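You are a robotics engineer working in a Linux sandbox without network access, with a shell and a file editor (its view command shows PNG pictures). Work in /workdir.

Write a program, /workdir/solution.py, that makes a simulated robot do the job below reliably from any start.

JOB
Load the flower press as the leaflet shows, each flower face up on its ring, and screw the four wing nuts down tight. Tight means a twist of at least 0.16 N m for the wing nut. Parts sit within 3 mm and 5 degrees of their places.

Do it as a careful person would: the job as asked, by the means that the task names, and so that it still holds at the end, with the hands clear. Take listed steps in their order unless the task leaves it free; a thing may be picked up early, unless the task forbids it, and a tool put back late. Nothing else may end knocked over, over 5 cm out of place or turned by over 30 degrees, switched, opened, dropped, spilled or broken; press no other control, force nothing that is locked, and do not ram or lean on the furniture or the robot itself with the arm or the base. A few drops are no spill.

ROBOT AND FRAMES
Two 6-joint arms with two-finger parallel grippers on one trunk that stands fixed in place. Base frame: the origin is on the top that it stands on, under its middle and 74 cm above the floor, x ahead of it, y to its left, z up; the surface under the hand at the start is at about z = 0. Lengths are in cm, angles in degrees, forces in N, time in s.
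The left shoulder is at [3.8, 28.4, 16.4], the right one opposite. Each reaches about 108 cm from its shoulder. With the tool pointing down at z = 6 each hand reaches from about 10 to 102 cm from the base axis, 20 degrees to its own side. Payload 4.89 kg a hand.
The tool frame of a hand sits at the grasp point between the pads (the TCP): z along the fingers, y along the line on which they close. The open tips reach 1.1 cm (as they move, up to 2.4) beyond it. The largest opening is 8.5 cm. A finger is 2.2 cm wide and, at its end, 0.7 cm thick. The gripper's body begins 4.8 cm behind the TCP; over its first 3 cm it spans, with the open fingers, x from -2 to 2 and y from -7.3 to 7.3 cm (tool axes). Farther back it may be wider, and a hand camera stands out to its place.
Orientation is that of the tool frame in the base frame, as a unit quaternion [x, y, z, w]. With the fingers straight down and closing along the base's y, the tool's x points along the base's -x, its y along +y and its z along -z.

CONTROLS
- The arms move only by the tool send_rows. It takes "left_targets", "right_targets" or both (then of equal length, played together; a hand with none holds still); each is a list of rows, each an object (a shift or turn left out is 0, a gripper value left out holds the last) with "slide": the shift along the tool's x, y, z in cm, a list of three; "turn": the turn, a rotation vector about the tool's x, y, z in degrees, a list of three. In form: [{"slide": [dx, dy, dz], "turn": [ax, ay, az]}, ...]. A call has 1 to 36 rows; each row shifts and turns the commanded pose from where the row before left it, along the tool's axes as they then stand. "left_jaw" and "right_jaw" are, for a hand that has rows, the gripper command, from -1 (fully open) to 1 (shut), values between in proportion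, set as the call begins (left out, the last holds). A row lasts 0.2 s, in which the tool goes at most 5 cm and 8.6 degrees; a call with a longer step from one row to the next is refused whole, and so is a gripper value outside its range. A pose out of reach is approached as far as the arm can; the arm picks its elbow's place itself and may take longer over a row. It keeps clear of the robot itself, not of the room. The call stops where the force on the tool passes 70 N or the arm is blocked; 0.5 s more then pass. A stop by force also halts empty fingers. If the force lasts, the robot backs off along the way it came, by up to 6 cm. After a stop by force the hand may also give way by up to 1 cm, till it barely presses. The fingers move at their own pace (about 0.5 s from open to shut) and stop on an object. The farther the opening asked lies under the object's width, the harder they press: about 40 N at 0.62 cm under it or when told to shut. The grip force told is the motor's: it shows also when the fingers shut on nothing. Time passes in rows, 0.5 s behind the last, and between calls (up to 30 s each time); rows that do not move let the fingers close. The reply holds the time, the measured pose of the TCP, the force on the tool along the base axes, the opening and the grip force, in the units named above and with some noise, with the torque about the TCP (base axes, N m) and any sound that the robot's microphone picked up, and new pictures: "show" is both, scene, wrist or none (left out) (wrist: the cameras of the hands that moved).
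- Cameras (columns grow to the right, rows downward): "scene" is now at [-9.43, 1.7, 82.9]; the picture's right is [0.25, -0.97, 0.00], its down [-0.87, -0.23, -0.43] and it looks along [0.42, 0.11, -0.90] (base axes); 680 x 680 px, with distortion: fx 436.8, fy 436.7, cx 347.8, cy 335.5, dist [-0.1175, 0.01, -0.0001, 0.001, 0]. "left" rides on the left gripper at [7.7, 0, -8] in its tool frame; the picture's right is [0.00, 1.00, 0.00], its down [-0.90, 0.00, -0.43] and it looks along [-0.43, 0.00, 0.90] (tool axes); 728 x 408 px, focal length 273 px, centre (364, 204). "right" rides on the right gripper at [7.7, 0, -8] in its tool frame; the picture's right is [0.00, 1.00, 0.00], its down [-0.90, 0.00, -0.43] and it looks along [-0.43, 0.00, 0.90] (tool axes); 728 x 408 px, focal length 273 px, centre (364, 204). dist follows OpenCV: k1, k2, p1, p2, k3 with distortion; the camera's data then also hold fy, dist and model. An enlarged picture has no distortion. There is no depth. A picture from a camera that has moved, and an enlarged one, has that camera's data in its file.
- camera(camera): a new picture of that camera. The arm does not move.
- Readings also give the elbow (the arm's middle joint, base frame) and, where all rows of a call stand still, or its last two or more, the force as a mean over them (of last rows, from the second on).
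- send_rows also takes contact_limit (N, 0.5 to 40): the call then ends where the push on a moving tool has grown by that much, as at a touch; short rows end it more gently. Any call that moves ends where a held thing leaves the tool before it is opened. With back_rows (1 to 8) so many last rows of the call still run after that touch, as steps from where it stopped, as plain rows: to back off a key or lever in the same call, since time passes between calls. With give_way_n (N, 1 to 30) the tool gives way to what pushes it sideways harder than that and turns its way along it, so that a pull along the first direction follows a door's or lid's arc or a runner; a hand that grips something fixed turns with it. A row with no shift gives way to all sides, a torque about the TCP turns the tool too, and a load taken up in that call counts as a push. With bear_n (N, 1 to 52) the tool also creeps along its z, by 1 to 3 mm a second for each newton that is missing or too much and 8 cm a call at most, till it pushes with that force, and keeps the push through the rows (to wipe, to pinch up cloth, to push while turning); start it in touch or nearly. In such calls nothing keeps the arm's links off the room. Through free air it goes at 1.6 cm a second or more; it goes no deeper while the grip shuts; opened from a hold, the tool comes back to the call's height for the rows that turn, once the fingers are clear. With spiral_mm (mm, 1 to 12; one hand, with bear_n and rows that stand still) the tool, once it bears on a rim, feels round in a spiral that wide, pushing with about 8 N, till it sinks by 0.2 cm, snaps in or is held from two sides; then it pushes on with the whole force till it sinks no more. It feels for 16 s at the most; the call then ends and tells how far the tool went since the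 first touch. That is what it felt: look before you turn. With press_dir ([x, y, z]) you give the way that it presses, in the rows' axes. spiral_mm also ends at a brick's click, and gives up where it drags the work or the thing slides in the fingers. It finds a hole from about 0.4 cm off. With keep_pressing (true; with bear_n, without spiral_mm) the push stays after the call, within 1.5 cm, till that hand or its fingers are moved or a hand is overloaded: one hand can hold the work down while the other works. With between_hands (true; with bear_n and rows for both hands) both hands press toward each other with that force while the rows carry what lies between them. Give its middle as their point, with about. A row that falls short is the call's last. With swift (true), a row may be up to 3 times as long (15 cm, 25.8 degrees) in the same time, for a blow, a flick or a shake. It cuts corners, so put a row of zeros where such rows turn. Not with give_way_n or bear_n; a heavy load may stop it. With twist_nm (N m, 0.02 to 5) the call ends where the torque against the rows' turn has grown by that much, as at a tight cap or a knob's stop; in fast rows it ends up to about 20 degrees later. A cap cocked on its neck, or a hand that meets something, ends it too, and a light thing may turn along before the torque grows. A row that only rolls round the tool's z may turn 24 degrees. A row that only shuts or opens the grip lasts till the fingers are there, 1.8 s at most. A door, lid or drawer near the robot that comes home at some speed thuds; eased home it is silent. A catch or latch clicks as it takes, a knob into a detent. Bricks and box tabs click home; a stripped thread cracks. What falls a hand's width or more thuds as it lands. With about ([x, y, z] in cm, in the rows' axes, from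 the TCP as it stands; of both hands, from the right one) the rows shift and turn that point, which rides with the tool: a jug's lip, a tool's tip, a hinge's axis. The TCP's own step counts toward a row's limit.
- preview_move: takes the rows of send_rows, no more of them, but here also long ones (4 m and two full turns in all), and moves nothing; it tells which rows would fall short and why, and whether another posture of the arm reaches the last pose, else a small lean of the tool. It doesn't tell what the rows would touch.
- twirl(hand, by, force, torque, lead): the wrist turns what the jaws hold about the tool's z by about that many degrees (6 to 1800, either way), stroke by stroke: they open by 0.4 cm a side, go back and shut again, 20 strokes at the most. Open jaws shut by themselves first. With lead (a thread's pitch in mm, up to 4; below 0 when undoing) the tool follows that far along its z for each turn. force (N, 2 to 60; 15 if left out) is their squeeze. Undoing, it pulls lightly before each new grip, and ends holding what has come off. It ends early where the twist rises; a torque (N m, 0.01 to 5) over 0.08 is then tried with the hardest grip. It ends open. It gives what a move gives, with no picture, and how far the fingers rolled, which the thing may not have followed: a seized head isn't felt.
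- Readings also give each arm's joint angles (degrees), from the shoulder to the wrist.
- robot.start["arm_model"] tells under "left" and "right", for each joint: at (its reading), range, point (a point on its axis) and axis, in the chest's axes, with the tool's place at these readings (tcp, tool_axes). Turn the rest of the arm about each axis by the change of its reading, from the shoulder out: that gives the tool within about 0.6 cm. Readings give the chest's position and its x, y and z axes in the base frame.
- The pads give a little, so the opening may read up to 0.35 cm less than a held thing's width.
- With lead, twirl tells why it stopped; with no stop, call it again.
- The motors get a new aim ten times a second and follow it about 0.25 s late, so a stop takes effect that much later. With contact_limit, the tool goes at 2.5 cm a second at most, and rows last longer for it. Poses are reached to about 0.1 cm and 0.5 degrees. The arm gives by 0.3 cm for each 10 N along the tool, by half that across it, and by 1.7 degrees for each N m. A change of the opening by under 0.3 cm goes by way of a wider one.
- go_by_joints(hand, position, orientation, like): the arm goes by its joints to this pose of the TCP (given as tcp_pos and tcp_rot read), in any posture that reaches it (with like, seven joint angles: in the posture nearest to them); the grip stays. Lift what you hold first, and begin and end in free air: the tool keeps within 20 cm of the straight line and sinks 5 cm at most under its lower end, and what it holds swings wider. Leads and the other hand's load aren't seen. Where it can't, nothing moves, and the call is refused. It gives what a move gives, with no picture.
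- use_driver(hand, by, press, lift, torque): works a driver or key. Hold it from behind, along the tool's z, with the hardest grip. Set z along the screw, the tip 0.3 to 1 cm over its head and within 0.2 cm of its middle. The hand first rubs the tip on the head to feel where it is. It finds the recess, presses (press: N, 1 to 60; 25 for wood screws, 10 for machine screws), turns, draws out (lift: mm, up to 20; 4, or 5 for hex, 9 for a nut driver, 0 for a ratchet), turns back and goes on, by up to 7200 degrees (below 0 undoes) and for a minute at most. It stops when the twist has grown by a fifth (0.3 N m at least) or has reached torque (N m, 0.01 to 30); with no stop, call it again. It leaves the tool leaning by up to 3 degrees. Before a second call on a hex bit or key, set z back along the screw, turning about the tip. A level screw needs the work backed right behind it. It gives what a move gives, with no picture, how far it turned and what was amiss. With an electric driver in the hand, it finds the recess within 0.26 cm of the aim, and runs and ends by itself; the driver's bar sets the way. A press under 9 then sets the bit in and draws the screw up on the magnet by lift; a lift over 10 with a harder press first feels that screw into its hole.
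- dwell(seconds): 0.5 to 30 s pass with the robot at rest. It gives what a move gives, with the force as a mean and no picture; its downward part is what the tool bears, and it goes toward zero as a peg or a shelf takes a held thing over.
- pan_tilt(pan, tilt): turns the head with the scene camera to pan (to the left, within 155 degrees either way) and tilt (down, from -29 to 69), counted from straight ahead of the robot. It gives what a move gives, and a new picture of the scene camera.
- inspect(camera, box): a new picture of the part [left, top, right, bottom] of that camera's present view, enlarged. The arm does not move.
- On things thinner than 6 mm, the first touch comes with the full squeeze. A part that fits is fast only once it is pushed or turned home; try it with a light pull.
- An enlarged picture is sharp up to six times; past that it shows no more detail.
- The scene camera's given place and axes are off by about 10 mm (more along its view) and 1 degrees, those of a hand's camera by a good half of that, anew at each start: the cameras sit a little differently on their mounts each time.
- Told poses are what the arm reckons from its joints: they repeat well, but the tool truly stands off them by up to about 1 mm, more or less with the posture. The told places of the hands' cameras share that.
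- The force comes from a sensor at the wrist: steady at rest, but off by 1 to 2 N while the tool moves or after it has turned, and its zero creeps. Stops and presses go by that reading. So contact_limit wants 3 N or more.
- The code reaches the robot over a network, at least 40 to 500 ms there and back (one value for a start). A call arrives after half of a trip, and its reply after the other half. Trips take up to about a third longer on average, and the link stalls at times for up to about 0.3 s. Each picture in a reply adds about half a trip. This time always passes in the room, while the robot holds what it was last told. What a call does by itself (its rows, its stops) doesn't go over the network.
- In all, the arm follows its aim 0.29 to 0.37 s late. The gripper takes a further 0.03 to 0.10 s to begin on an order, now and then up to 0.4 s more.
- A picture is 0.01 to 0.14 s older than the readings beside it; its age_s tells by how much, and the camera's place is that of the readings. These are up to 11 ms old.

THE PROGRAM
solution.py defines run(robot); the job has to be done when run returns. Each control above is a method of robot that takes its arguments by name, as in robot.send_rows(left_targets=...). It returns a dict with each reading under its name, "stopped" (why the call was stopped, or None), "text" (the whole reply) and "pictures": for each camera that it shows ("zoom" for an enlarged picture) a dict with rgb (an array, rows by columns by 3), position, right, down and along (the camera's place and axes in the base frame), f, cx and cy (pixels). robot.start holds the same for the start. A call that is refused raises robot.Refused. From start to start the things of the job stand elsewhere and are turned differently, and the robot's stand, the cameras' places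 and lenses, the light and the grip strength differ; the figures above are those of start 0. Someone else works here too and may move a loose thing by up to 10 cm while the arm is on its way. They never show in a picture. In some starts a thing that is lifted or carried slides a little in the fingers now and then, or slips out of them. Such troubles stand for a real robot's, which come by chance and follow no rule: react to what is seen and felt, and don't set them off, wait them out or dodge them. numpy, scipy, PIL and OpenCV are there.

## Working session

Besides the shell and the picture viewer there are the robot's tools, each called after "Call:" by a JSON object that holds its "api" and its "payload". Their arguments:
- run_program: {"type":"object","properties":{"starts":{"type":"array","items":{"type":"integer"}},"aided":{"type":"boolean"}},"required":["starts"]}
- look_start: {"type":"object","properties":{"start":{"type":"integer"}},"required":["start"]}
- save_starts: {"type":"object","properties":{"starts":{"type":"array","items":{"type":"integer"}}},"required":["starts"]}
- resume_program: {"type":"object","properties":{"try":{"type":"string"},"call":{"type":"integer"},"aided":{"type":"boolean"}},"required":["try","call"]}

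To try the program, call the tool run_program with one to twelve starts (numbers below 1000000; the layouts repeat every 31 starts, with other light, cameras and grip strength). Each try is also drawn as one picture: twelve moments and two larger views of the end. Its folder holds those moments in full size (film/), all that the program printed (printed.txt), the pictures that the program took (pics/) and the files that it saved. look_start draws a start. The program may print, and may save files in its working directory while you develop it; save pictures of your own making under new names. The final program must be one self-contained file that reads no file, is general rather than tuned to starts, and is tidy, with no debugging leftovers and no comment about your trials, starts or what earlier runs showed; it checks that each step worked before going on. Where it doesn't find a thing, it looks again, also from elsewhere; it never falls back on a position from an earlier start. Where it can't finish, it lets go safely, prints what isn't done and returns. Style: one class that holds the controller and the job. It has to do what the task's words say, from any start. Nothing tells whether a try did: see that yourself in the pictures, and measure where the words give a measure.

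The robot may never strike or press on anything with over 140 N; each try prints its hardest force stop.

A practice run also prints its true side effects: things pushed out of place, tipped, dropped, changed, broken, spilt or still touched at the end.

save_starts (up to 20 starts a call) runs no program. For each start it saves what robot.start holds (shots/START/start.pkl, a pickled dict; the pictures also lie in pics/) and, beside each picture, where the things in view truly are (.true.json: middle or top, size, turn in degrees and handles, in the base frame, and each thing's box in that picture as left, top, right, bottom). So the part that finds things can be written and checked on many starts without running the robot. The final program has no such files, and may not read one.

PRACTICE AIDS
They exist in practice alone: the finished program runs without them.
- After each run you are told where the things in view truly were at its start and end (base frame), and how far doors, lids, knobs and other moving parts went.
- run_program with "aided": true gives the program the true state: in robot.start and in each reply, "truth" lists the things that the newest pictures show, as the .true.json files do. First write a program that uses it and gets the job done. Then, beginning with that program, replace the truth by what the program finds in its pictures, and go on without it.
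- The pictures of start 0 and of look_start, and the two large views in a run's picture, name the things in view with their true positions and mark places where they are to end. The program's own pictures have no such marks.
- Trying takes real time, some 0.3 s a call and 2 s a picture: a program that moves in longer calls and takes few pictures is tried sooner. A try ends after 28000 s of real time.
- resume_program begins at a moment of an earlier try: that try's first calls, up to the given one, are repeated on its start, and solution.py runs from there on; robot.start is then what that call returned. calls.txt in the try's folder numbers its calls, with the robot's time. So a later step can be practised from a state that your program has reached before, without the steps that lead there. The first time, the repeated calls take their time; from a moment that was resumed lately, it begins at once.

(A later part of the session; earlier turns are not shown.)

```bash
cd /workdir; cat src/30_vision.py src/35_find.py
```

```text
    # ------------------------------------------------------------ pictures

    @staticmethod
    def colours(rgb):
        """Lightness, redness and blueness, all as logarithms."""
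        logs = np.log(rgb + 3)
        return logs.mean(axis=-1), logs[..., 0] - logs[..., 1], logs[..., 2] - logs[..., 1]

    def balance_colours(self, camera, picture):
        """Takes a camera's colour cast from the green table top."""
        light, red, blue = self.colours(cv2.GaussianBlur(picture["rgb"].astype(np.float32), (0, 0), 1.0))
        green = (red < -0.08) & (blue < 0.1) & (blue - red < 0.25) & (light > 3.6)
        if green.mean() > 0.05:
            self.gains[camera] = np.exp([TABLE_COLOUR[0] - np.median(red[green]), 0,
                                         TABLE_COLOUR[1] - np.median(blue[green])])

    def told_pose(self, picture):
        axes = np.array([picture["right"], picture["down"], picture["along"]]).T
        return self.frame(picture["position"], Rotation.from_matrix(axes).as_matrix())

    def view(self, camera, picture):
        """A picture in balanced colours, with its camera's corrected pose."""
        rgb = cv2.GaussianBlur((picture["rgb"] * self.gains[camera]).astype(np.float32), (0, 0), 0.6)
        told = self.told_pose(picture)
        return SimpleNamespace(camera=camera, rgb=rgb, told=told, pose=told @ self.corrections[camera],
                               f=picture["f"], centre=np.array([picture["cx"], picture["cy"]]) - 0.5,
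                               lens=picture.get("dist", (0, 0))[:2])

    def look(self, camera):
        self.whole[camera] = self.view(camera, self.call("camera", camera=camera)["pictures"][camera])
        return self.whole[camera]

    def zoom(self, camera, middle, radius):
        """An enlarged picture of what lies within radius of a point."""
        whole = self.whole[camera]
        whole.pose = (whole.told if camera == "scene" else self.pose(camera) @ self.mounts[camera]) @ self.corrections[camera]
        size = np.array(whole.rgb.shape[1::-1])
        depth = self.apply(np.linalg.inv(whole.pose), middle)[2]
        half = size / size[1] * np.clip(whole.f * radius / depth, size[1] / 12, size[1] / 2)
        centre = np.clip(self.project(whole, middle), half, size - half)
        box = [int(round(value)) for value in (*(centre - half), *(centre + half))]
        return self.view(camera, self.call("inspect", camera=camera, box=box)["pictures"]["zoom"])

    def project(self, view, points):
        local = self.apply(np.linalg.inv(view.pose), points)
        plane = local[..., :2] / np.maximum(local[..., 2:], 1e-3)
        square = np.minimum((plane ** 2).sum(axis=-1, keepdims=True), 2.5)
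        return view.f * plane * (1 + view.lens[0] * square + view.lens[1] * square ** 2) + view.centre

    def sample(self, view, points):
        """The colours at a 2-D array of places; nan outside the picture."""
        pixels = np.clip(self.project(view, points), -9, 9999).astype(np.float32)
        return cv2.remap(view.rgb, pixels[..., 0], pixels[..., 1], cv2.INTER_LINEAR,
                         borderMode=cv2.BORDER_CONSTANT, borderValue=(np.nan,) * 3)

    def chart(self, view, pose, half, cell):
        """The picture laid out on the xy plane of pose, with a mask for each colour."""
        steps = np.arange(-round(half / cell), round(half / cell) + 1) * cell
        local = np.stack([*np.meshgrid(steps, steps, indexing="ij"), np.zeros((len(steps),) * 2)], axis=-1)
        places = self.apply(pose, local)
        rgb = self.sample(view, places)
        light, red, blue = self.colours(rgb)
        return SimpleNamespace(
            pose=pose, cell=cell, places=places, seen=np.isfinite(light), light=np.nan_to_num(light, nan=4.5),
            rgb=np.nan_to_num(rgb, nan=90),
            green=(red < -0.1) & (blue < -0.03) & (blue > -0.45) & (blue - red < 0.22),
            blue=(red < -0.1) & (blue - red >= 0.22),
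            wood=(red > 0.1) & (red < 0.38) & (blue < -0.2) & (blue > -0.58),
            brown=(red >= 0.3) & (blue < -0.12) & (blue > -0.7),
            yellow=(blue <= -0.58) & (red < 0.4),
            brass=blue < -0.75,
            pink=(red > 0.65) & (blue > 0.1),
            grey=(np.abs(red) < 0.11) & (blue > -0.17) & (blue < 0.13))

    def table_chart(self, view, height):
        """A coarse chart of what a picture shows of the level at that height."""
        axis, camera = view.pose[:3, 2], view.pose[:3, 3]
        middle = camera + axis * (camera[2] - height) / max(-axis[2], 0.5)
        return self.chart(view, self.flat((*middle[:2], height)), min(1.3 * camera[2], 62), 0.16)

    @staticmethod
    def grid(chart, half):
        steps = np.arange(-round(half / chart.cell), round(half / chart.cell) + 1) * chart.cell
        return np.meshgrid(steps, steps, indexing="ij")

    @staticmethod
    def cover(mask, shape):
        """For each cell, the mean of mask under a shape centred there."""
        return cv2.filter2D(mask.astype(np.float32), -1, shape.astype(np.float32) / shape.sum(),
                            borderType=cv2.BORDER_CONSTANT)

    def band(self, chart, mask, inner, outer):
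        radius = np.hypot(*self.grid(chart, outer))
        return self.cover(mask, (radius >= inner) & (radius <= outer))

    @staticmethod
    def peaks(chart, score, least, apart):
        """Cells of the best scores, no two nearer than apart."""
        score, found = score.copy(), []
        while score.max() > least and len(found) < 10:
            cell = np.unravel_index(score.argmax(), score.shape)
            found.append(cell)
            score[np.linalg.norm(chart.places - chart.places[cell], axis=2) < apart] = -np.inf
        return found

    def best_turns(self, chart, score_at, half, turns, least, apart):
        """Poses where score_at(x, y), given a turned grid, is best."""
        x, y = self.grid(chart, half)
        scores = np.array([score_at(x * np.cos(a) + y * np.sin(a), y * np.cos(a) - x * np.sin(a))
                           for a in np.radians(turns)])
        return [self.frame(chart.places[cell], chart.pose[:3, :3] @ self.spin(UP, turns[scores[:, *cell].argmax()]))
                for cell in self.peaks(chart, scores.max(axis=0), least, apart)]

    @staticmethod
    def dark_lines(chart):
        size = int(0.4 / chart.cell) * 2 + 1
        closed = cv2.morphologyEx(chart.light, cv2.MORPH_CLOSE, np.ones((size, size), np.uint8))
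        return np.clip((closed - chart.light - 0.04) / 0.12, 0, 1)

    # ------------------------------------------------------- model fitting

    @staticmethod
    def circles(centres, radius, mix, depth=None, count=36):
        """Model curve: a dark line, or with depth the rim of a part that thick (of a hole, if radius < 0).

        mix weighs red, green and blue so that the sum rises from the part to what lies behind it.
        """
        angles = np.linspace(0, 2 * np.pi, count, endpoint=False)
        normals = np.c_[np.cos(angles), np.sin(angles), np.zeros(count)]
        points = np.vstack([np.asarray(centre, float) + radius * normals for centre in centres])
        return SimpleNamespace(points=points, normals=np.tile(normals, (len(centres), 1)), mix=mix, depth=depth)

    def square(self, half, mix, depth):
        side = np.c_[np.full(20, half), np.linspace(0.8 - half, half - 0.8, 20), np.full(20, -BEVEL)]
        turns = [self.spin(UP, 90 * k).T for k in range(4)]
        return SimpleNamespace(points=np.vstack([side @ turn for turn in turns]), mix=mix, depth=depth,
                               normals=np.vstack([np.tile(turn[0], (20, 1)) for turn in turns]))

    def make_models(self):
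        """Curves that each part shows, in the frame of the middle of its upper face."""
        corners = np.c_[CORNERS, np.zeros(4)]
        return {
            "pad": [self.circles(corners * RING_OFFSET, RING_RADIUS, LIGHTER),
                    self.circles([ORIGIN], MIDDLE_RING_RADIUS, LIGHTER)],
            "board": [self.circles([ORIGIN], BOARD_RING_RADIUS, LIGHTER, count=72),
                      self.square(BOARD_HALF, GREENER, BOARD_THICK - 2 * BEVEL)],
            "base": [self.square(BASE_HALF, GREENER, BASE_TOP - 2 * BEVEL)],
            "daisy": [self.circles([ORIGIN], 0.54, (0, 0, 1), 0)],
            "gerbera": [self.circles([ORIGIN], 0.73, (1, -1, 0), 0)],
            "washer": [self.circles([ORIGIN], WASHER_RADIUS, (0, 0, -1), 0, 48),
                       self.circles([ORIGIN], -WASHER_HOLE, (0, 0, -1), 0, 24)],
        }

    def trace(self, view, model, pose, reach):
        """Searches across a model's curves; gives their points, normals and the rays to what was found."""
        steps = np.linspace(-reach, reach, 41)
        step, found = steps[1] - steps[0], [np.zeros((0, 3, 3))]
        camera = self.apply(np.linalg.inv(pose), view.pose[:3, 3])
        pixel = np.linalg.norm(camera) / view.f
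        for curve in model:
            side_shows = ((camera - curve.points) * curve.normals).sum(axis=1) > 0
            points = curve.points - np.outer(side_shows, UP * (curve.depth or 0))
            profiles = self.sample(view, self.apply(
                pose, points[:, None] + steps[:, None] * curve.normals[:, None])) @ np.array(curve.mix, float)
            seen = np.isfinite(profiles).all(axis=1)
            if not seen.any():
                continue
            order, blur = (2, max(0.05, pixel)) if curve.depth is None else (1, pixel)
            sigma = max(1.0, blur / step)
            response = ndimage.gaussian_filter1d(profiles[seen], sigma, axis=1, order=order, mode="nearest") * sigma ** order
            best = response[:, 1:-1].argmax(axis=1) + 1
            before, peak, after = (response[np.arange(len(best)), best + k] for k in (-1, 0, 1))
            offset = steps[best] + step * np.clip((before - after) / np.minimum(
                2 * (before - 2 * peak + after), -1e-9), -1, 1)
            points, normals = points[seen], curve.normals[seen]
            rays = self.apply(np.linalg.inv(view.pose) @ pose, points + offset[:, None] * normals)
            found.append(np.stack([points, normals, rays], axis=1)[peak > max(0.3 * np.percentile(peak, 70), 3.0)])
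        return np.vstack(found).transpose(1, 0, 2)

    def misfit(self, traced, camera, pose):
        """How far each traced point lies off its curve, in cm."""
        points, normals, rays = traced
        local = np.linalg.inv(pose) @ camera
        rays = rays @ local[:3, :3].T
        hits = local[:3, 3] + rays * ((points[:, 2] - local[2, 3]) / rays[:, 2])[:, None]
        return ((hits - points) * normals).sum(axis=1)

    def nudged(self, pose, change):
        """pose after a shift (cm) and a turn (degrees) along its own axes."""
        return pose @ self.frame(change[:3], cv2.Rodrigues(np.radians(change[3:6]))[0])

    def fit(self, views, name, pose, free=LEVEL, reaches=(0.7, 0.4, 0.2, 0.15)):
        """Fits a model's pose to pictures; also gives the share of its curves that was found there."""
        model, free = self.models[name], np.eye(6)[free]
        for reach in reaches:
            traces = [self.trace(view, model, pose, reach) for view in views]
            if sum(len(traced[0]) for traced in traces) < 12:
                return pose, 0.0

            def errors(change):
                moved = self.nudged(pose, change @ free)
                return np.concatenate([self.misfit(traced, view.pose, moved) for traced, view in zip(traces, views)])

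            solved = least_squares(errors, np.zeros(len(free)), loss="cauchy", f_scale=reach / 6, max_nfev=25)
            pose = self.nudged(pose, solved.x @ free)
        total = len(views) * sum(len(curve.points) for curve in model)
        return pose, (np.abs(solved.fun) < reaches[-1] / 3).sum() / total

    # ------------------------------------------------------------- finders

    def find_rings(self, chart):
        """Rough poses of the ring patterns of pads in a chart."""
        blue = self.band(chart, chart.blue, 0, 6.5) > 0.55
        lines = cv2.GaussianBlur(self.dark_lines(chart), (0, 0), 1.0)

        def score(x, y):
            rings = np.abs(np.hypot(np.abs(x) - RING_OFFSET, np.abs(y) - RING_OFFSET) - RING_RADIUS) < 0.15
            return (self.cover(lines, rings) - self.cover(lines, np.hypot(x, y) < 6)) * blue

        return self.best_turns(chart, score, 6, range(0, 90, 6), 0.08, 9)

    def find_pads(self, view, height=BLOCK_TOP + PAD_THICK):
        """Poses of the upper faces of pads that lie near that height."""
        fits = [self.fit([view], "pad", pose, FLOATING) for pose in self.find_rings(self.table_chart(view, height))]
        return [pose for pose, share in fits if share > 0.55]

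    def find_boards(self, view, height=BLOCK_TOP + BOARD_THICK):
        chart = self.table_chart(view, height)
        lines = self.dark_lines(chart)
        ring = self.band(chart, lines, BOARD_RING_RADIUS - 0.2, BOARD_RING_RADIUS + 0.2)
        score = (ring - self.band(chart, lines, 4.7, 6)) * (self.band(chart, chart.wood, 4.7, 7.5) > 0.6)
        fits = []
        for cell in self.peaks(chart, score, 0.12, 9):
            near = self.chart(view, self.flat(chart.places[cell]), 11.5, 0.16)
            x, y = self.grid(near, 11.5)
            turns = np.radians(np.arange(0, 90, 2))
            inside = [near.wood[np.maximum(np.abs(x * np.cos(a) + y * np.sin(a)),
                                           np.abs(y * np.cos(a) - x * np.sin(a))) < BOARD_HALF].mean() for a in turns]
            pose = self.flat(chart.places[cell], np.degrees(turns[np.argmax(inside)]))
            fits.append(self.fit([view], "board", pose, FLOATING))
        return [pose for pose, share in fits if share > 0.5]

    def find_bases(self, view):
        chart = self.table_chart(view, BASE_TOP)
        plain = self.band(chart, self.dark_lines(chart), 0, 4.5) < 0.03

        def score(x, y):
            size = np.maximum(np.abs(x), np.abs(y))
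            return plain * (self.cover(chart.wood, size < BASE_HALF - 0.3)
                            + self.cover(chart.green, (size > BASE_HALF + 0.5) & (size < BASE_HALF + 1.5)) / 2)

        poses = self.best_turns(chart, score, 13.5, range(-45, 45, 4), 1.1, 12)
        fits = [self.fit([view], "base", pose, FLOATING, (1.0, 0.6, 0.4, 0.3)) for pose in poses]
        return [pose for pose, share in fits if share > 0.4]

    @staticmethod
    def paper(chart):
        """Mask of the leaflet with its drawings, and of the wall."""
        bright = chart.grey & (chart.light > np.median(chart.light[chart.green]) + 0.1 if chart.green.any() else True)
        labels, _ = ndimage.label(ndimage.binary_closing(bright, iterations=int(0.35 / chart.cell)))
        large = np.bincount(labels.ravel()) * chart.cell ** 2 > 80
        large[0] = False
        rest, _ = ndimage.label(~large[labels] & chart.seen)
        table = np.bincount(rest.ravel(), chart.green.ravel()) * chart.cell ** 2 > 15
        table[0] = False
        return ~table[rest] & chart.seen

    def find_daisies(self, view, height=FLOWER_TOP):
        chart = self.table_chart(view, height)
        score = np.minimum(self.band(chart, chart.yellow, 0, 0.4), self.band(chart, chart.grey, 0.85, 1.4))
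        score -= self.band(chart, chart.grey, 2.3, 3.0)
        return [self.flat(chart.places[cell]) for cell in self.peaks(chart, score, 0.45, 3)]

    def find_gerberas(self, view, height=FLOWER_TOP):
        chart = self.table_chart(view, height)
        score = self.band(chart, chart.pink, 1.0, 2.3) - self.band(chart, chart.pink, 3.0, 3.6)
        return [self.flat(chart.places[cell]) for cell in self.peaks(chart, score, 0.6, 4)]

    def find_washers(self, view, height=WASHER_TOP):
        chart = self.table_chart(view, height)
        ground = chart.green | chart.wood | chart.brown | chart.blue
        score = (np.minimum(self.band(chart, chart.grey, 0.6, 1.0), self.band(chart, ground, 1.6, 2.1))
                 - self.band(chart, chart.yellow, 0, 0.5))
        ring = self.band(chart, chart.light, 0.6, 1.0)
        score *= self.band(chart, chart.light ** 2, 0.6, 1.0) - ring ** 2 < 0.15 ** 2
        fits = [self.refine(view, "washer", self.flat(chart.places[cell])) for cell in self.peaks(chart, score, 0.65, 2.2)]
        return [pose for pose, share in fits if share > 0.6]

    def find_nuts(self, view, height=BOSS_HEIGHT):
        chart = self.table_chart(view, height)
        yellow = chart.yellow & (self.band(chart, chart.grey, 0, 1.5) < 0.45)
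        labels, count = ndimage.label(ndimage.binary_dilation(yellow, iterations=2))
        poses = []
        for label in range(1, count + 1):
            blob = yellow & (labels == label)
            places = chart.places[blob]
            if 1.0 < len(places) * chart.cell ** 2 < 9 and chart.brass[blob].mean() > 0.15:
                wings = np.linalg.eigh(np.cov(places[:, :2].T))[1][:, 1]
                poses.append(self.flat(places.mean(axis=0), np.degrees(np.arctan2(wings[1], wings[0]))))
        return poses

    def find_flat_ring(self, view, pose, inner, outer, within):
        """The middle of a flat metal ring or disc near a pose, and how well it shows."""
        cell = 0.015
        chart = self.chart(view, pose, within + outer + 0.1, cell)
        blur = max(1.2, 0.7 * self.gap(view.pose, pose)[0] / view.f / cell)
        slopes = ndimage.gaussian_gradient_magnitude(np.log(chart.rgb + 20), blur, axes=(0, 1))
        edges = np.minimum(slopes.max(axis=2) * blur / 0.03, 1)
        rims = np.mean([self.band(chart, edges, radius - cell, radius + cell) for radius in (inner, outer) if radius], axis=0)
        score = rims - self.band(chart, edges, inner and inner + 0.07, outer - 0.07)
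        score *= np.linalg.norm(chart.places - pose[:3, 3], axis=2) < within
        best = np.unravel_index(score.argmax(), score.shape)
        return self.frame(chart.places[best], pose[:3, :3]), score[best]

    @staticmethod
    def table_top(chart):
        """Mask of the green table with all that stands on it."""
        labels, _ = ndimage.label(chart.green)
        large = np.bincount(labels.ravel()) * chart.cell ** 2 > 60
        large[0] = False
        hull = np.zeros(labels.shape, np.uint8)
        if large.any():
            cv2.fillConvexPoly(hull, cv2.convexHull(np.argwhere(large[labels])[:, ::-1].astype(np.int32)), 1)
        return hull > 0

    def find_pots(self, view):
        chart = self.table_chart(view, POT_TOP)
        score = self.band(chart, chart.brown, 0, POT_RADIUS)
        return [self.flat(chart.places[cell]) for cell in self.peaks(chart, score, 0.85, 3 * POT_RADIUS)]

    def find_leaflets(self, view):
        """Poses of the leaflet's face, from the middle of its foot line."""
        chart = self.table_chart(view, 0)
        paper = self.paper(chart)

        def score(x, y):
            behind, within = (x > 0) & (x < 2), np.abs(y) < LEAFLET_HALF
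            ends = behind & ~within & (np.abs(y) < LEAFLET_HALF + 4)
            return (self.cover(paper, behind & within) + self.cover(chart.green, ends) / 2
                    + self.cover(chart.green | chart.wood | chart.brown, (x > -2) & (x <= 0) & within))

        feet = self.best_turns(chart, score, LEAFLET_HALF + 4, range(-24, 25, 2), 1.8, 200)
        return [self.nudged(foot, (0, 0, 0, 0, -LEAFLET_SLOPE, 0)) for foot in feet]
```

```bash
cd /workdir; cat src/40_survey.py src/50_pads.py
```

```text
    # -------------------------------------------------------------- survey

    def note(self, kind, pose):
        """Keeps a thing in mind, or corrects the place of one that is known already."""
        if kind in ("pad", "board"):
            self.forget(*[block for block in self.known("block") if self.gap(block.pose, pose)[0] < 4])
        for thing in self.known(kind):
            distance = self.gap(thing.pose, pose)[0]
            if distance < 2.4:
                if distance > 1.2 or not thing.measured:
                    thing.pose, thing.measured = pose, False
                return thing
        self.things.append(SimpleNamespace(kind=kind, pose=pose, measured=False))
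        return self.things[-1]

    def known(self, kind):
        return [thing for thing in self.things if thing.kind == kind]

    def forget(self, *gone):
        self.things = [thing for thing in self.things if not any(thing is other for other in gone)]

    def heading(self, hand, point):
        """Direction from an arm's foot to a point."""
        x, y, _ = np.asarray(point) - self.arms[hand].points[0]
        return np.degrees(np.arctan2(y, x))

    def parking(self, hand):
        """Where a hand waits: high up, and swung outward as far as the other hand needs."""
        x, y, _ = self.arms[hand].points[0]
        swung = self.flat((x, y, 0), np.sign(y) * self.swing)
        return swung @ self.pointing_down((30 + self.swing / 4.5, 3 * np.sign(y), 40))

    def park(self, hand):
        if self.gap(self.pose(hand), self.parking(hand))[0] > 2:
            self.travel(hand, self.parking(hand))

    def take_over(self, hand):
        """Gets the other hand out of the way."""
        self.park(OTHER[hand])
        self.busy = hand

    def overview(self):
        """Finds the press and the tall things near it with the head camera."""
        for hand in self.arms:
            self.slide(hand, (0, 0, max(0, 38 - self.pose(hand)[2, 3])), step=4)
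        for hand in self.arms:
            self.park(hand)
        pan, tilt = self.now["head pan, tilt"]
        for turn in (20, -20, 0, None):
            view = self.look("scene")
            bases = self.find_bases(view)
            if bases:
                break
            if turn is None:
                raise RuntimeError("the press is nowhere to be seen")
            self.call("pan_tilt", pan=pan + turn, tilt=tilt - 4)
        for pose in self.find_pots(view):
            self.note("pot", pose)
        for pose in self.find_leaflets(view):
            self.note("leaflet", pose)
            self.note("wall", self.flat(self.apply(pose, (LEAFLET_LENGTH, 0, 0))))
        seen = self.fit([view], "base", self.on_level(bases[0], BASE_TOP, view), reaches=(1.0, 0.6))[0]
        self.stack, self.bolts = self.note("stack", seen), self.note("bolts", seen)

    def on_level(self, pose, height, view):
        """pose moved along the line of sight to a height."""
        camera = view.pose[:3, 3]
        return self.flat(camera + (pose[:3, 3] - camera) * (height - camera[2]) / (pose[2, 3] - camera[2]),
                         self.yaw_of(pose))

    def calibrate(self, hand):
        """Looks at the press from several sides; solves for its place and for how the camera sits."""
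        press = self.stack.pose
        home = self.heading(hand, press[:3, 3])
        views, traces = [], []
        for turn, height, ahead, aside in ((0, 36, 8, 0), (-120, 26, 6, 6), (-120, 26, 10, -7), (0, 24, 6, -7),
                                           (0, 24, 6, 7), (120, 26, 10, 7), (120, 26, 6, -6), (60, 22, 5, 0)):
            place = press[:3, 3] + self.spin(UP, home + turn) @ (self.mounts[hand][0, 3] - ahead, aside, 0)
            goal = self.pointing_down((*place[:2], height + self.mounts[hand][2, 3]), home + turn)
            if self.clearance(hand, [goal]) < 1.5 or not self.way_to(hand, goal):
                continue
            self.travel(hand, goal)
            view = self.zoom(hand, press[:3, 3], 13)
            for base in self.find_bases(view)[:1]:
                base, share = self.fit([view], "base", base, FREE, (0.4, 0.2, 0.15))
                if share > 0.5 and self.gap(base, press)[0] < 6:
                    views.append(view)
                    traces.append(self.trace(view, self.models["base"], base, 0.15))
                    press = self.on_level(base, BASE_TOP, view)
        if len(views) < 4:
            raise RuntimeError(f"the {hand} camera does not get a clear view of the press")

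        def errors(change):
            correction, pose = self.nudged(np.eye(4), change[:6]), self.nudged(press, change[6:] @ np.eye(6)[LEVEL])
            return np.concatenate([self.misfit(traced, view.told @ correction, pose)
                                   for traced, view in zip(traces, views)] + [change[:6] * 0.01])

        change = np.zeros(9)
        for scale in (0.5, 0.05):
            change = least_squares(errors, change, loss="soft_l1", f_scale=scale).x
        self.corrections[hand] = self.nudged(np.eye(4), change[:6])
        self.press[hand] = self.nudged(press, change[6:] @ np.eye(6)[LEVEL])
        self.debug("calibrate", hand, len(views), change[:6], self.press[hand][:3, 3], self.yaw_of(self.press[hand]), np.median(np.abs(errors(change))))
        shift = self.press[hand][:3, 3] - self.stack.pose[:3, 3]
        for thing in self.known("leaflet") + self.known("wall") + self.known("pot"):
            thing.pose = self.shifted(thing.pose, shift)
        self.stack.pose = self.bolts.pose = self.press[hand]

    def calibrate_head(self):
        """Corrects the head camera's pose so that it sees the press where the hands found it."""
        press = self.press["scene"] = self.bolts.pose
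        view = self.zoom("scene", press[:3, 3], 15)
        bases = self.find_bases(view)
        if not bases:
            raise RuntimeError("the head camera does not get a clear view of the press")
        base = self.fit([view], "base", bases[0], FLOATING, (0.4, 0.2, 0.15))[0]
        traced = self.trace(view, self.models["base"], base, 0.15)

        def errors(change):
            return np.concatenate([self.misfit(traced, self.nudged(view.told, change), press), change * 0.15])

        change = np.zeros(6)
        for scale in (1.0, 0.1):
            change = least_squares(errors, change, loss="soft_l1", f_scale=scale).x
        self.corrections["scene"] = self.nudged(np.eye(4), change)
        self.debug("head", change, np.median(np.abs(errors(change))))

    def in_press(self, pose):
        """Whether a pose lies over the base or its tabs."""
        x, y, _ = np.abs(self.apply(np.linalg.inv(self.bolts.pose), pose[:3, 3]))
        return max(x, y) < BASE_HALF + 0.6 or (x < 1.5 and y < BASE_HALF + 2.5)

    def take_stock(self, view):
        """Notes the loose things in a whole picture, but not what is in the press or drawn on the leaflet."""
        chart = self.table_chart(view, 0)
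        elsewhere = self.paper(chart) | ~self.table_top(chart)
        for kind, finder in self.finders.items():
            for pose in finder(view):
                behind = np.linalg.norm(chart.places - self.on_level(pose, 0, view)[:3, 3], axis=2) < 0.5
                heights = np.linspace(BASE_TOP, self.stack.pose[2, 3], 3)
                if not (elsewhere[behind].any() or any(self.in_press(self.on_level(pose, z, view)) for z in heights)):
                    self.note(kind, pose)
        if not self.known("pot"):
            for pose in self.find_pots(view):
                self.note("pot", pose)

    def look_down(self, hand, target, height, yaw=None, slant=0):
        """Puts a hand's camera straight over a point; False if there is no room for that."""
        yaw = self.heading(hand, target) if yaw is None else yaw
        for turn in (0, 90, -90, 45, -45, 180):
            goal = self.viewpoint(hand, (*target[:2], height), yaw + turn, slant)
            if self.clearance(hand, [goal]) > 1.5 and self.way_to(hand, goal):
                self.travel(hand, goal)
                return True
        return False

    def survey(self, hand, spots=((4, 8, 180), (-12, 18, 0), (8, 32, 90)), height=44):
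        """Looks over the hand's half of the table from above."""
        self.take_over(hand)
        side = np.sign(self.arms[hand].points[0][1])
        for ahead, aside, yaw in spots:
            if self.look_down(hand, self.bolts.pose[:3, 3] + (ahead, aside * side, 0), height, yaw * side):
                self.take_stock(self.look(hand))

    def stock(self, kind):
        """The known parts of a kind; if there are none, they are looked for from farther and from nearer."""
        closer = [(ahead, aside, 0) for ahead, aside in product((-14, 14), (10, 30, 48))]
        if not self.known(kind):
            self.swing = SWINGS[-1]
            for hand in (self.busy, OTHER[self.busy]):
                self.park(hand)
            self.take_stock(self.look("scene"))
            self.swing = 0
        for hand, options in product((self.busy, OTHER[self.busy]), ({}, {"spots": closer, "height": 30})):
            if not self.known(kind):
                self.survey(hand, **options)
        if not self.known(kind):
            raise LookupError(f"no loose {kind} is to be seen")
        return self.known(kind)

    def get_ready(self):
        self.things = []
        self.overview()
        for hand in ("right", "left"):
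            self.calibrate(hand)
            self.survey(hand)
            self.park(hand)
        self.calibrate_head()
        for first, second in combinations(self.known("washer"), 2):
            x, y, _ = second.pose[:3, 3] - first.pose[:3, 3]
            if abs(np.hypot(x, y) - WASHER_SPACING) < 0.4:
                self.rail = np.degrees(np.arctan2(y, x))
        self.debug([(t.kind, *t.pose[:2, 3].round().astype(int).tolist()) for t in self.things], self.rail)

    # ---------------------------------------------------------------- pads

    def pinch_pose(self, side, flip, lift, tilt, depth, opening, pivot):
        """Tool pose whose lower finger carries the edge of a pad.

        side is the pad's frame when it lies flat: origin under its middle, x away from the hand. The
        pad is raised by the angle lift about a line pivot beyond its middle, the fingers slope by
        tilt and reach depth past the edge. flip picks the side of the hand that the camera is on.
        """
        edge = np.array([pivot, 0, 0]) + self.spin((0, 1, 0), lift) @ (-PAD_HALF - pivot, 0, 0)
        along, _, across = self.spin((0, 1, 0), tilt).T
        position = edge + across * opening / 2 - along * (self.tip_reach(opening) - depth)
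        return side @ self.frame(position, np.array([np.cross(flip * across, along), flip * across, along]).T)

    def scoop_path(self, pad, turn, flip):
        """Tool poses that bring a finger under a pad's overhanging edge and raise that edge."""
        side = self.flat((*pad[:2, 3], BLOCK_TOP), self.yaw_of(pad) + turn)
        under = self.pinch_pose(side, flip, -1.5, 45, 2.0, SCOOP_OPENING, BLOCK_HALF)
        outside = self.shifted(under, -2.7 * side[:3, 0])
        raised = [self.pinch_pose(side, flip, lift, tilt, depth, SCOOP_OPENING, BLOCK_HALF)
                  for lift, tilt, depth in ((2, 43, 2.2), (8, 40, 2.5), (16, 35, 2.9))]
        pinched = self.pinch_pose(side, flip, PAD_SLOPE, PAD_SLOPE, 3.3, PAD_THICK, BLOCK_HALF)
        return [self.shifted(outside, 5 * UP), outside, under, *raised, pinched, self.shifted(pinched, 4 * UP - side[:3, 0])]

    def lowering_path(self, side, flip, depth):
        """Tool poses that let the raised edge of a pad down and slide the finger out from under it."""
        return [self.pinch_pose(side @ self.frame((-back, 0, 0)), flip, lift, tilt, min(depth, most), LOWER_OPENING, PAD_HALF)
                for lift, tilt, most, back in ((25, 34, 2, 0.25), (19, 38, 1.8, 0.25), (14, 41, 1.6, 0.25), (10, 43, 1.4, 0.3),
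                                               (7, 45, 1.2, 0.35), (4.5, 45, 0.8, 0.35), (3, 45, 0.3, 0.35), (2.5, 45, -1, 0.35))]

    def pad_seat(self, hand, turn, height):
        return self.press[hand] @ self.flat((0, 0, height - BASE_TOP), turn)

    def tilted_pad(self, seat):
        """Pose of a pad's upper face when its far edge stands on a seat and its near edge is raised."""
        return self.nudged(seat, (PAD_HALF, 0, 0, 0, PAD_SLOPE, 0)) @ self.frame((-PAD_HALF, 0, PAD_THICK))

    def pad_grip(self, flip):
        """The usual pose of a pinched pad in the tool's frame, and spheres that cover the pad."""
        grip = np.linalg.inv(self.pinch_pose(np.eye(4), flip, PAD_SLOPE, PAD_SLOPE, PAD_DEPTH, PAD_THICK, PAD_HALF))
        grip = grip @ self.tilted_pad(np.eye(4))
        spots = [(x, y, -PAD_THICK / 2) for x, y in product(np.linspace(-6.6, 6.6, 7), repeat=2) if abs(x) + abs(y) < 11.5]
        return grip, np.c_[self.apply(grip, spots), np.full(len(spots), 0.9)]

    def pad_hover(self, seat, grip):
        shift = (BOLT_TOP + 1.5 - seat[2, 3]) * UP - 0.7 * seat[:3, 0]
        return self.shifted(self.tilted_pad(seat), shift) @ np.linalg.inv(grip)

    def pad_plans(self, pads, height):
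        """Choices of pad, hand and sides, those with the most room for taking and laying it first."""
        plans = []
        for hand, flip in product(self.arms, (1, -1)):
            grip, load = self.pad_grip(flip)
            seats = []
            for turn in (0, 90, 180, 270):
                seat = self.pad_seat(hand, turn, height)
                hover = self.pad_hover(seat, grip)
                path = self.line(hover, *self.lowering_path(seat, flip, PAD_DEPTH))
                room = self.clearance(hand, path, LOWER_OPENING, (self.stack, "table", "parked"), -0.6)
                if room > -0.6:
                    seats.append((min(room, self.in_view(hand, hover, seat[:3, 3]) - 4), seat, hover))
            for pad, turn in product(pads, (0, 90, 180, 270)):
                path = self.scoop_path(pad.pose, turn, flip)
                steps = self.line(*path[:3], *path[-2:])
                if self.clearance(hand, steps, SCOOP_OPENING, (pad, "parked"), -0.6) > -0.6:
                    free = self.clearance(hand, steps, SCOOP_OPENING, (pad, "table", "parked"))
                    self.load[hand] = load
                    lifted = self.clearance(hand, path[-1:], PAD_THICK, (pad, "parked")) + 0.8
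                    self.load[hand] = NO_LOAD
                    for room, seat, hover in seats if lifted > -0.6 else ():
                        change = np.abs(self.inverse(hand, hover) - self.inverse(hand, path[-1])).max()
                        plans.append(SimpleNamespace(merit=min(room, free, lifted, 1.5) - change / 200, pad=pad, hand=hand,
                                                     flip=flip, turn=turn, seat=seat, hover=hover, path=path))
        return sorted(plans, key=lambda plan: -plan.merit)

    def plan_pad(self, pads, height):
        """A way to take a pad to the press that the arm can follow to its end."""
        for least, self.swing in product((-0.5, -np.inf), SWINGS):
            for plan in takewhile(lambda plan: plan.merit > least, self.pad_plans(pads, height)[:15]):
                hand = plan.hand
                self.take_over(hand)
                self.load[hand] = self.pad_grip(plan.flip)[1]
                carry = next(self.routes(hand, plan.path[-1], plan.hover, PAD_THICK, (plan.pad,)), None)
                self.load[hand] = NO_LOAD
                lowering = self.lowering_path(self.shifted(plan.seat, -0.3 * UP - 0.5 * plan.seat[:3, 0]), plan.flip, PAD_DEPTH)
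                if carry and self.way_to(hand, *plan.path, *carry[1:], *lowering, opening=SCOOP_OPENING):
                    return plan
        raise RuntimeError("no hand has room to take a pad to the press")

    def seen_by_head(self, hand, expected, free):
        """A pad's pose near the press as the head camera sees it, in the reckoning of a hand, or None."""
        to_head = self.press["scene"] @ np.linalg.inv(self.press[hand])
        expected = to_head @ expected
        view = self.zoom("scene", expected[:3, 3], 10)
        for pose in self.find_rings(self.chart(view, expected, 10, 0.12)):
            turn = self.wrap(self.yaw_of(np.linalg.inv(expected) @ pose), 90)
            pose, share = self.fit([view], "pad", self.frame(pose[:3, 3], expected[:3, :3] @ self.spin(UP, turn)), free)
            self.debug("head sees", share)
            if share > 0.5:
                return np.linalg.inv(to_head) @ pose
        return None

    def pinch_pad(self, plan):
        """Measures a pad on its block, slips a finger under its edge and lifts it."""
        hand, pad = plan.hand, plan.pad
        self.travel(hand, plan.path[0], SCOOP_OPENING)
        expected = self.flat((*pad.pose[:2, 3], BLOCK_TOP + PAD_THICK), self.yaw_of(pad.pose))
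        pose, share = self.fit([self.zoom(hand, pad.pose[:3, 3], 8)], "pad", expected)
        self.debug("close", share, self.coordinates(pose))
        if share < 0.5:
            self.forget(pad)
            raise RuntimeError("a pad is not where it was")
        pad.pose = pose
        path = self.scoop_path(pose, plan.turn, plan.flip)
        self.move(hand, *path[:2], contact_limit=10)
        self.require(not self.now["stopped"] and not self.move(hand, path[2], step=0.8, contact_limit=8),
                     "a finger does not get under the pad")
        self.move(hand, *path[3:-1], step=1.3, swing=4)
        grip, spheres = self.pad_grip(plan.flip)
        self.held = SimpleNamespace(hand=hand, kind="pad", pose=grip, width=PAD_THICK, back=path[:-3:-1],
                                    opening=SCOOP_OPENING, away=path[-3::-1])
        self.set_jaws(hand, 0)
        self.move(hand, path[-1], step=1.5)
        pad.kind, pad.pose = "block", self.shifted(pose, -PAD_THICK * UP)
        self.require(self.still_held(hand), "the pad did not come along")
        self.load[hand] = spheres

    def lower_pad(self, hand, seat):
        """Lets the far edge of the held pad down between the bolts; False if it catches on them."""
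        rise = BOLT_TOP - seat[2, 3]
        for stages in ((rise, 0.7), (1.5, 0.55)), ((0.25, 0.3),):
            seen = self.seen_by_head(hand, self.pose(hand) @ self.held.pose, LEVEL)
            self.require(seen is not None, "the head camera does not see the held pad")
            self.debug("grip change", self.coordinates(np.linalg.inv(self.pose(hand) @ self.held.pose) @ seen))
            self.held.pose = np.linalg.inv(self.pose(hand)) @ seen
            for height, back in stages:
                goal = self.shifted(self.tilted_pad(seat), height * UP - back * seat[:3, 0]) @ np.linalg.inv(self.held.pose)
                self.move(hand, goal, step=0.5, swing=3, contact_limit=5)
                show(self, hand, "down")
                if self.gap(self.pose(hand), goal)[0] > 0.5:
                    return False
        return True

    def lay_pad(self):
        top = self.stack.pose[2, 3]
        plan = self.plan_pad(self.stock("pad"), self.level)
        hand, seat = plan.hand, plan.seat
        self.debug("plan", plan.merit, hand, plan.pad.pose[:2, 3], plan.flip, plan.turn, self.yaw_of(seat))
        self.pinch_pad(plan)
        self.travel(hand, plan.hover)
        for tries_left in (2, 1, 0):
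            if self.lower_pad(hand, seat):
                break
            self.slide(hand, (plan.hover[2, 3] - self.pose(hand)[2, 3]) * UP)
            self.require(tries_left, "the pad catches on the bolts")
        tips = self.apply(np.linalg.inv(self.held.pose), (0, 0, self.tip_reach(PAD_THICK)))
        path = self.lowering_path(seat @ self.frame((0, tips[1], top - self.level)), plan.flip, PAD_HALF + tips[0] + 0.2)
        self.release(hand, LOWER_OPENING)
        self.move(hand, *path, step=0.6, swing=4)
        self.move(hand, self.shifted(path[-1], 7 * UP - 3 * seat[:3, 0]), step=2)
        place = self.pad_seat(hand, 0, top + PAD_THICK)
        seen = self.seen_by_head(hand, place, FREE)
        self.require(seen is not None, "the pad is not to be seen in the press")
        error = self.coordinates(np.linalg.inv(place) @ seen)
        self.debug("laid pad", error)
        self.require(np.abs(error[:3]).max() < 0.5 and np.abs(error[3:]).max() < 4, "the pad lies askew in the press")
        self.level = top + PAD_THICK
        self.stack.pose = self.shifted(self.stack.pose, PAD_THICK * UP)
```

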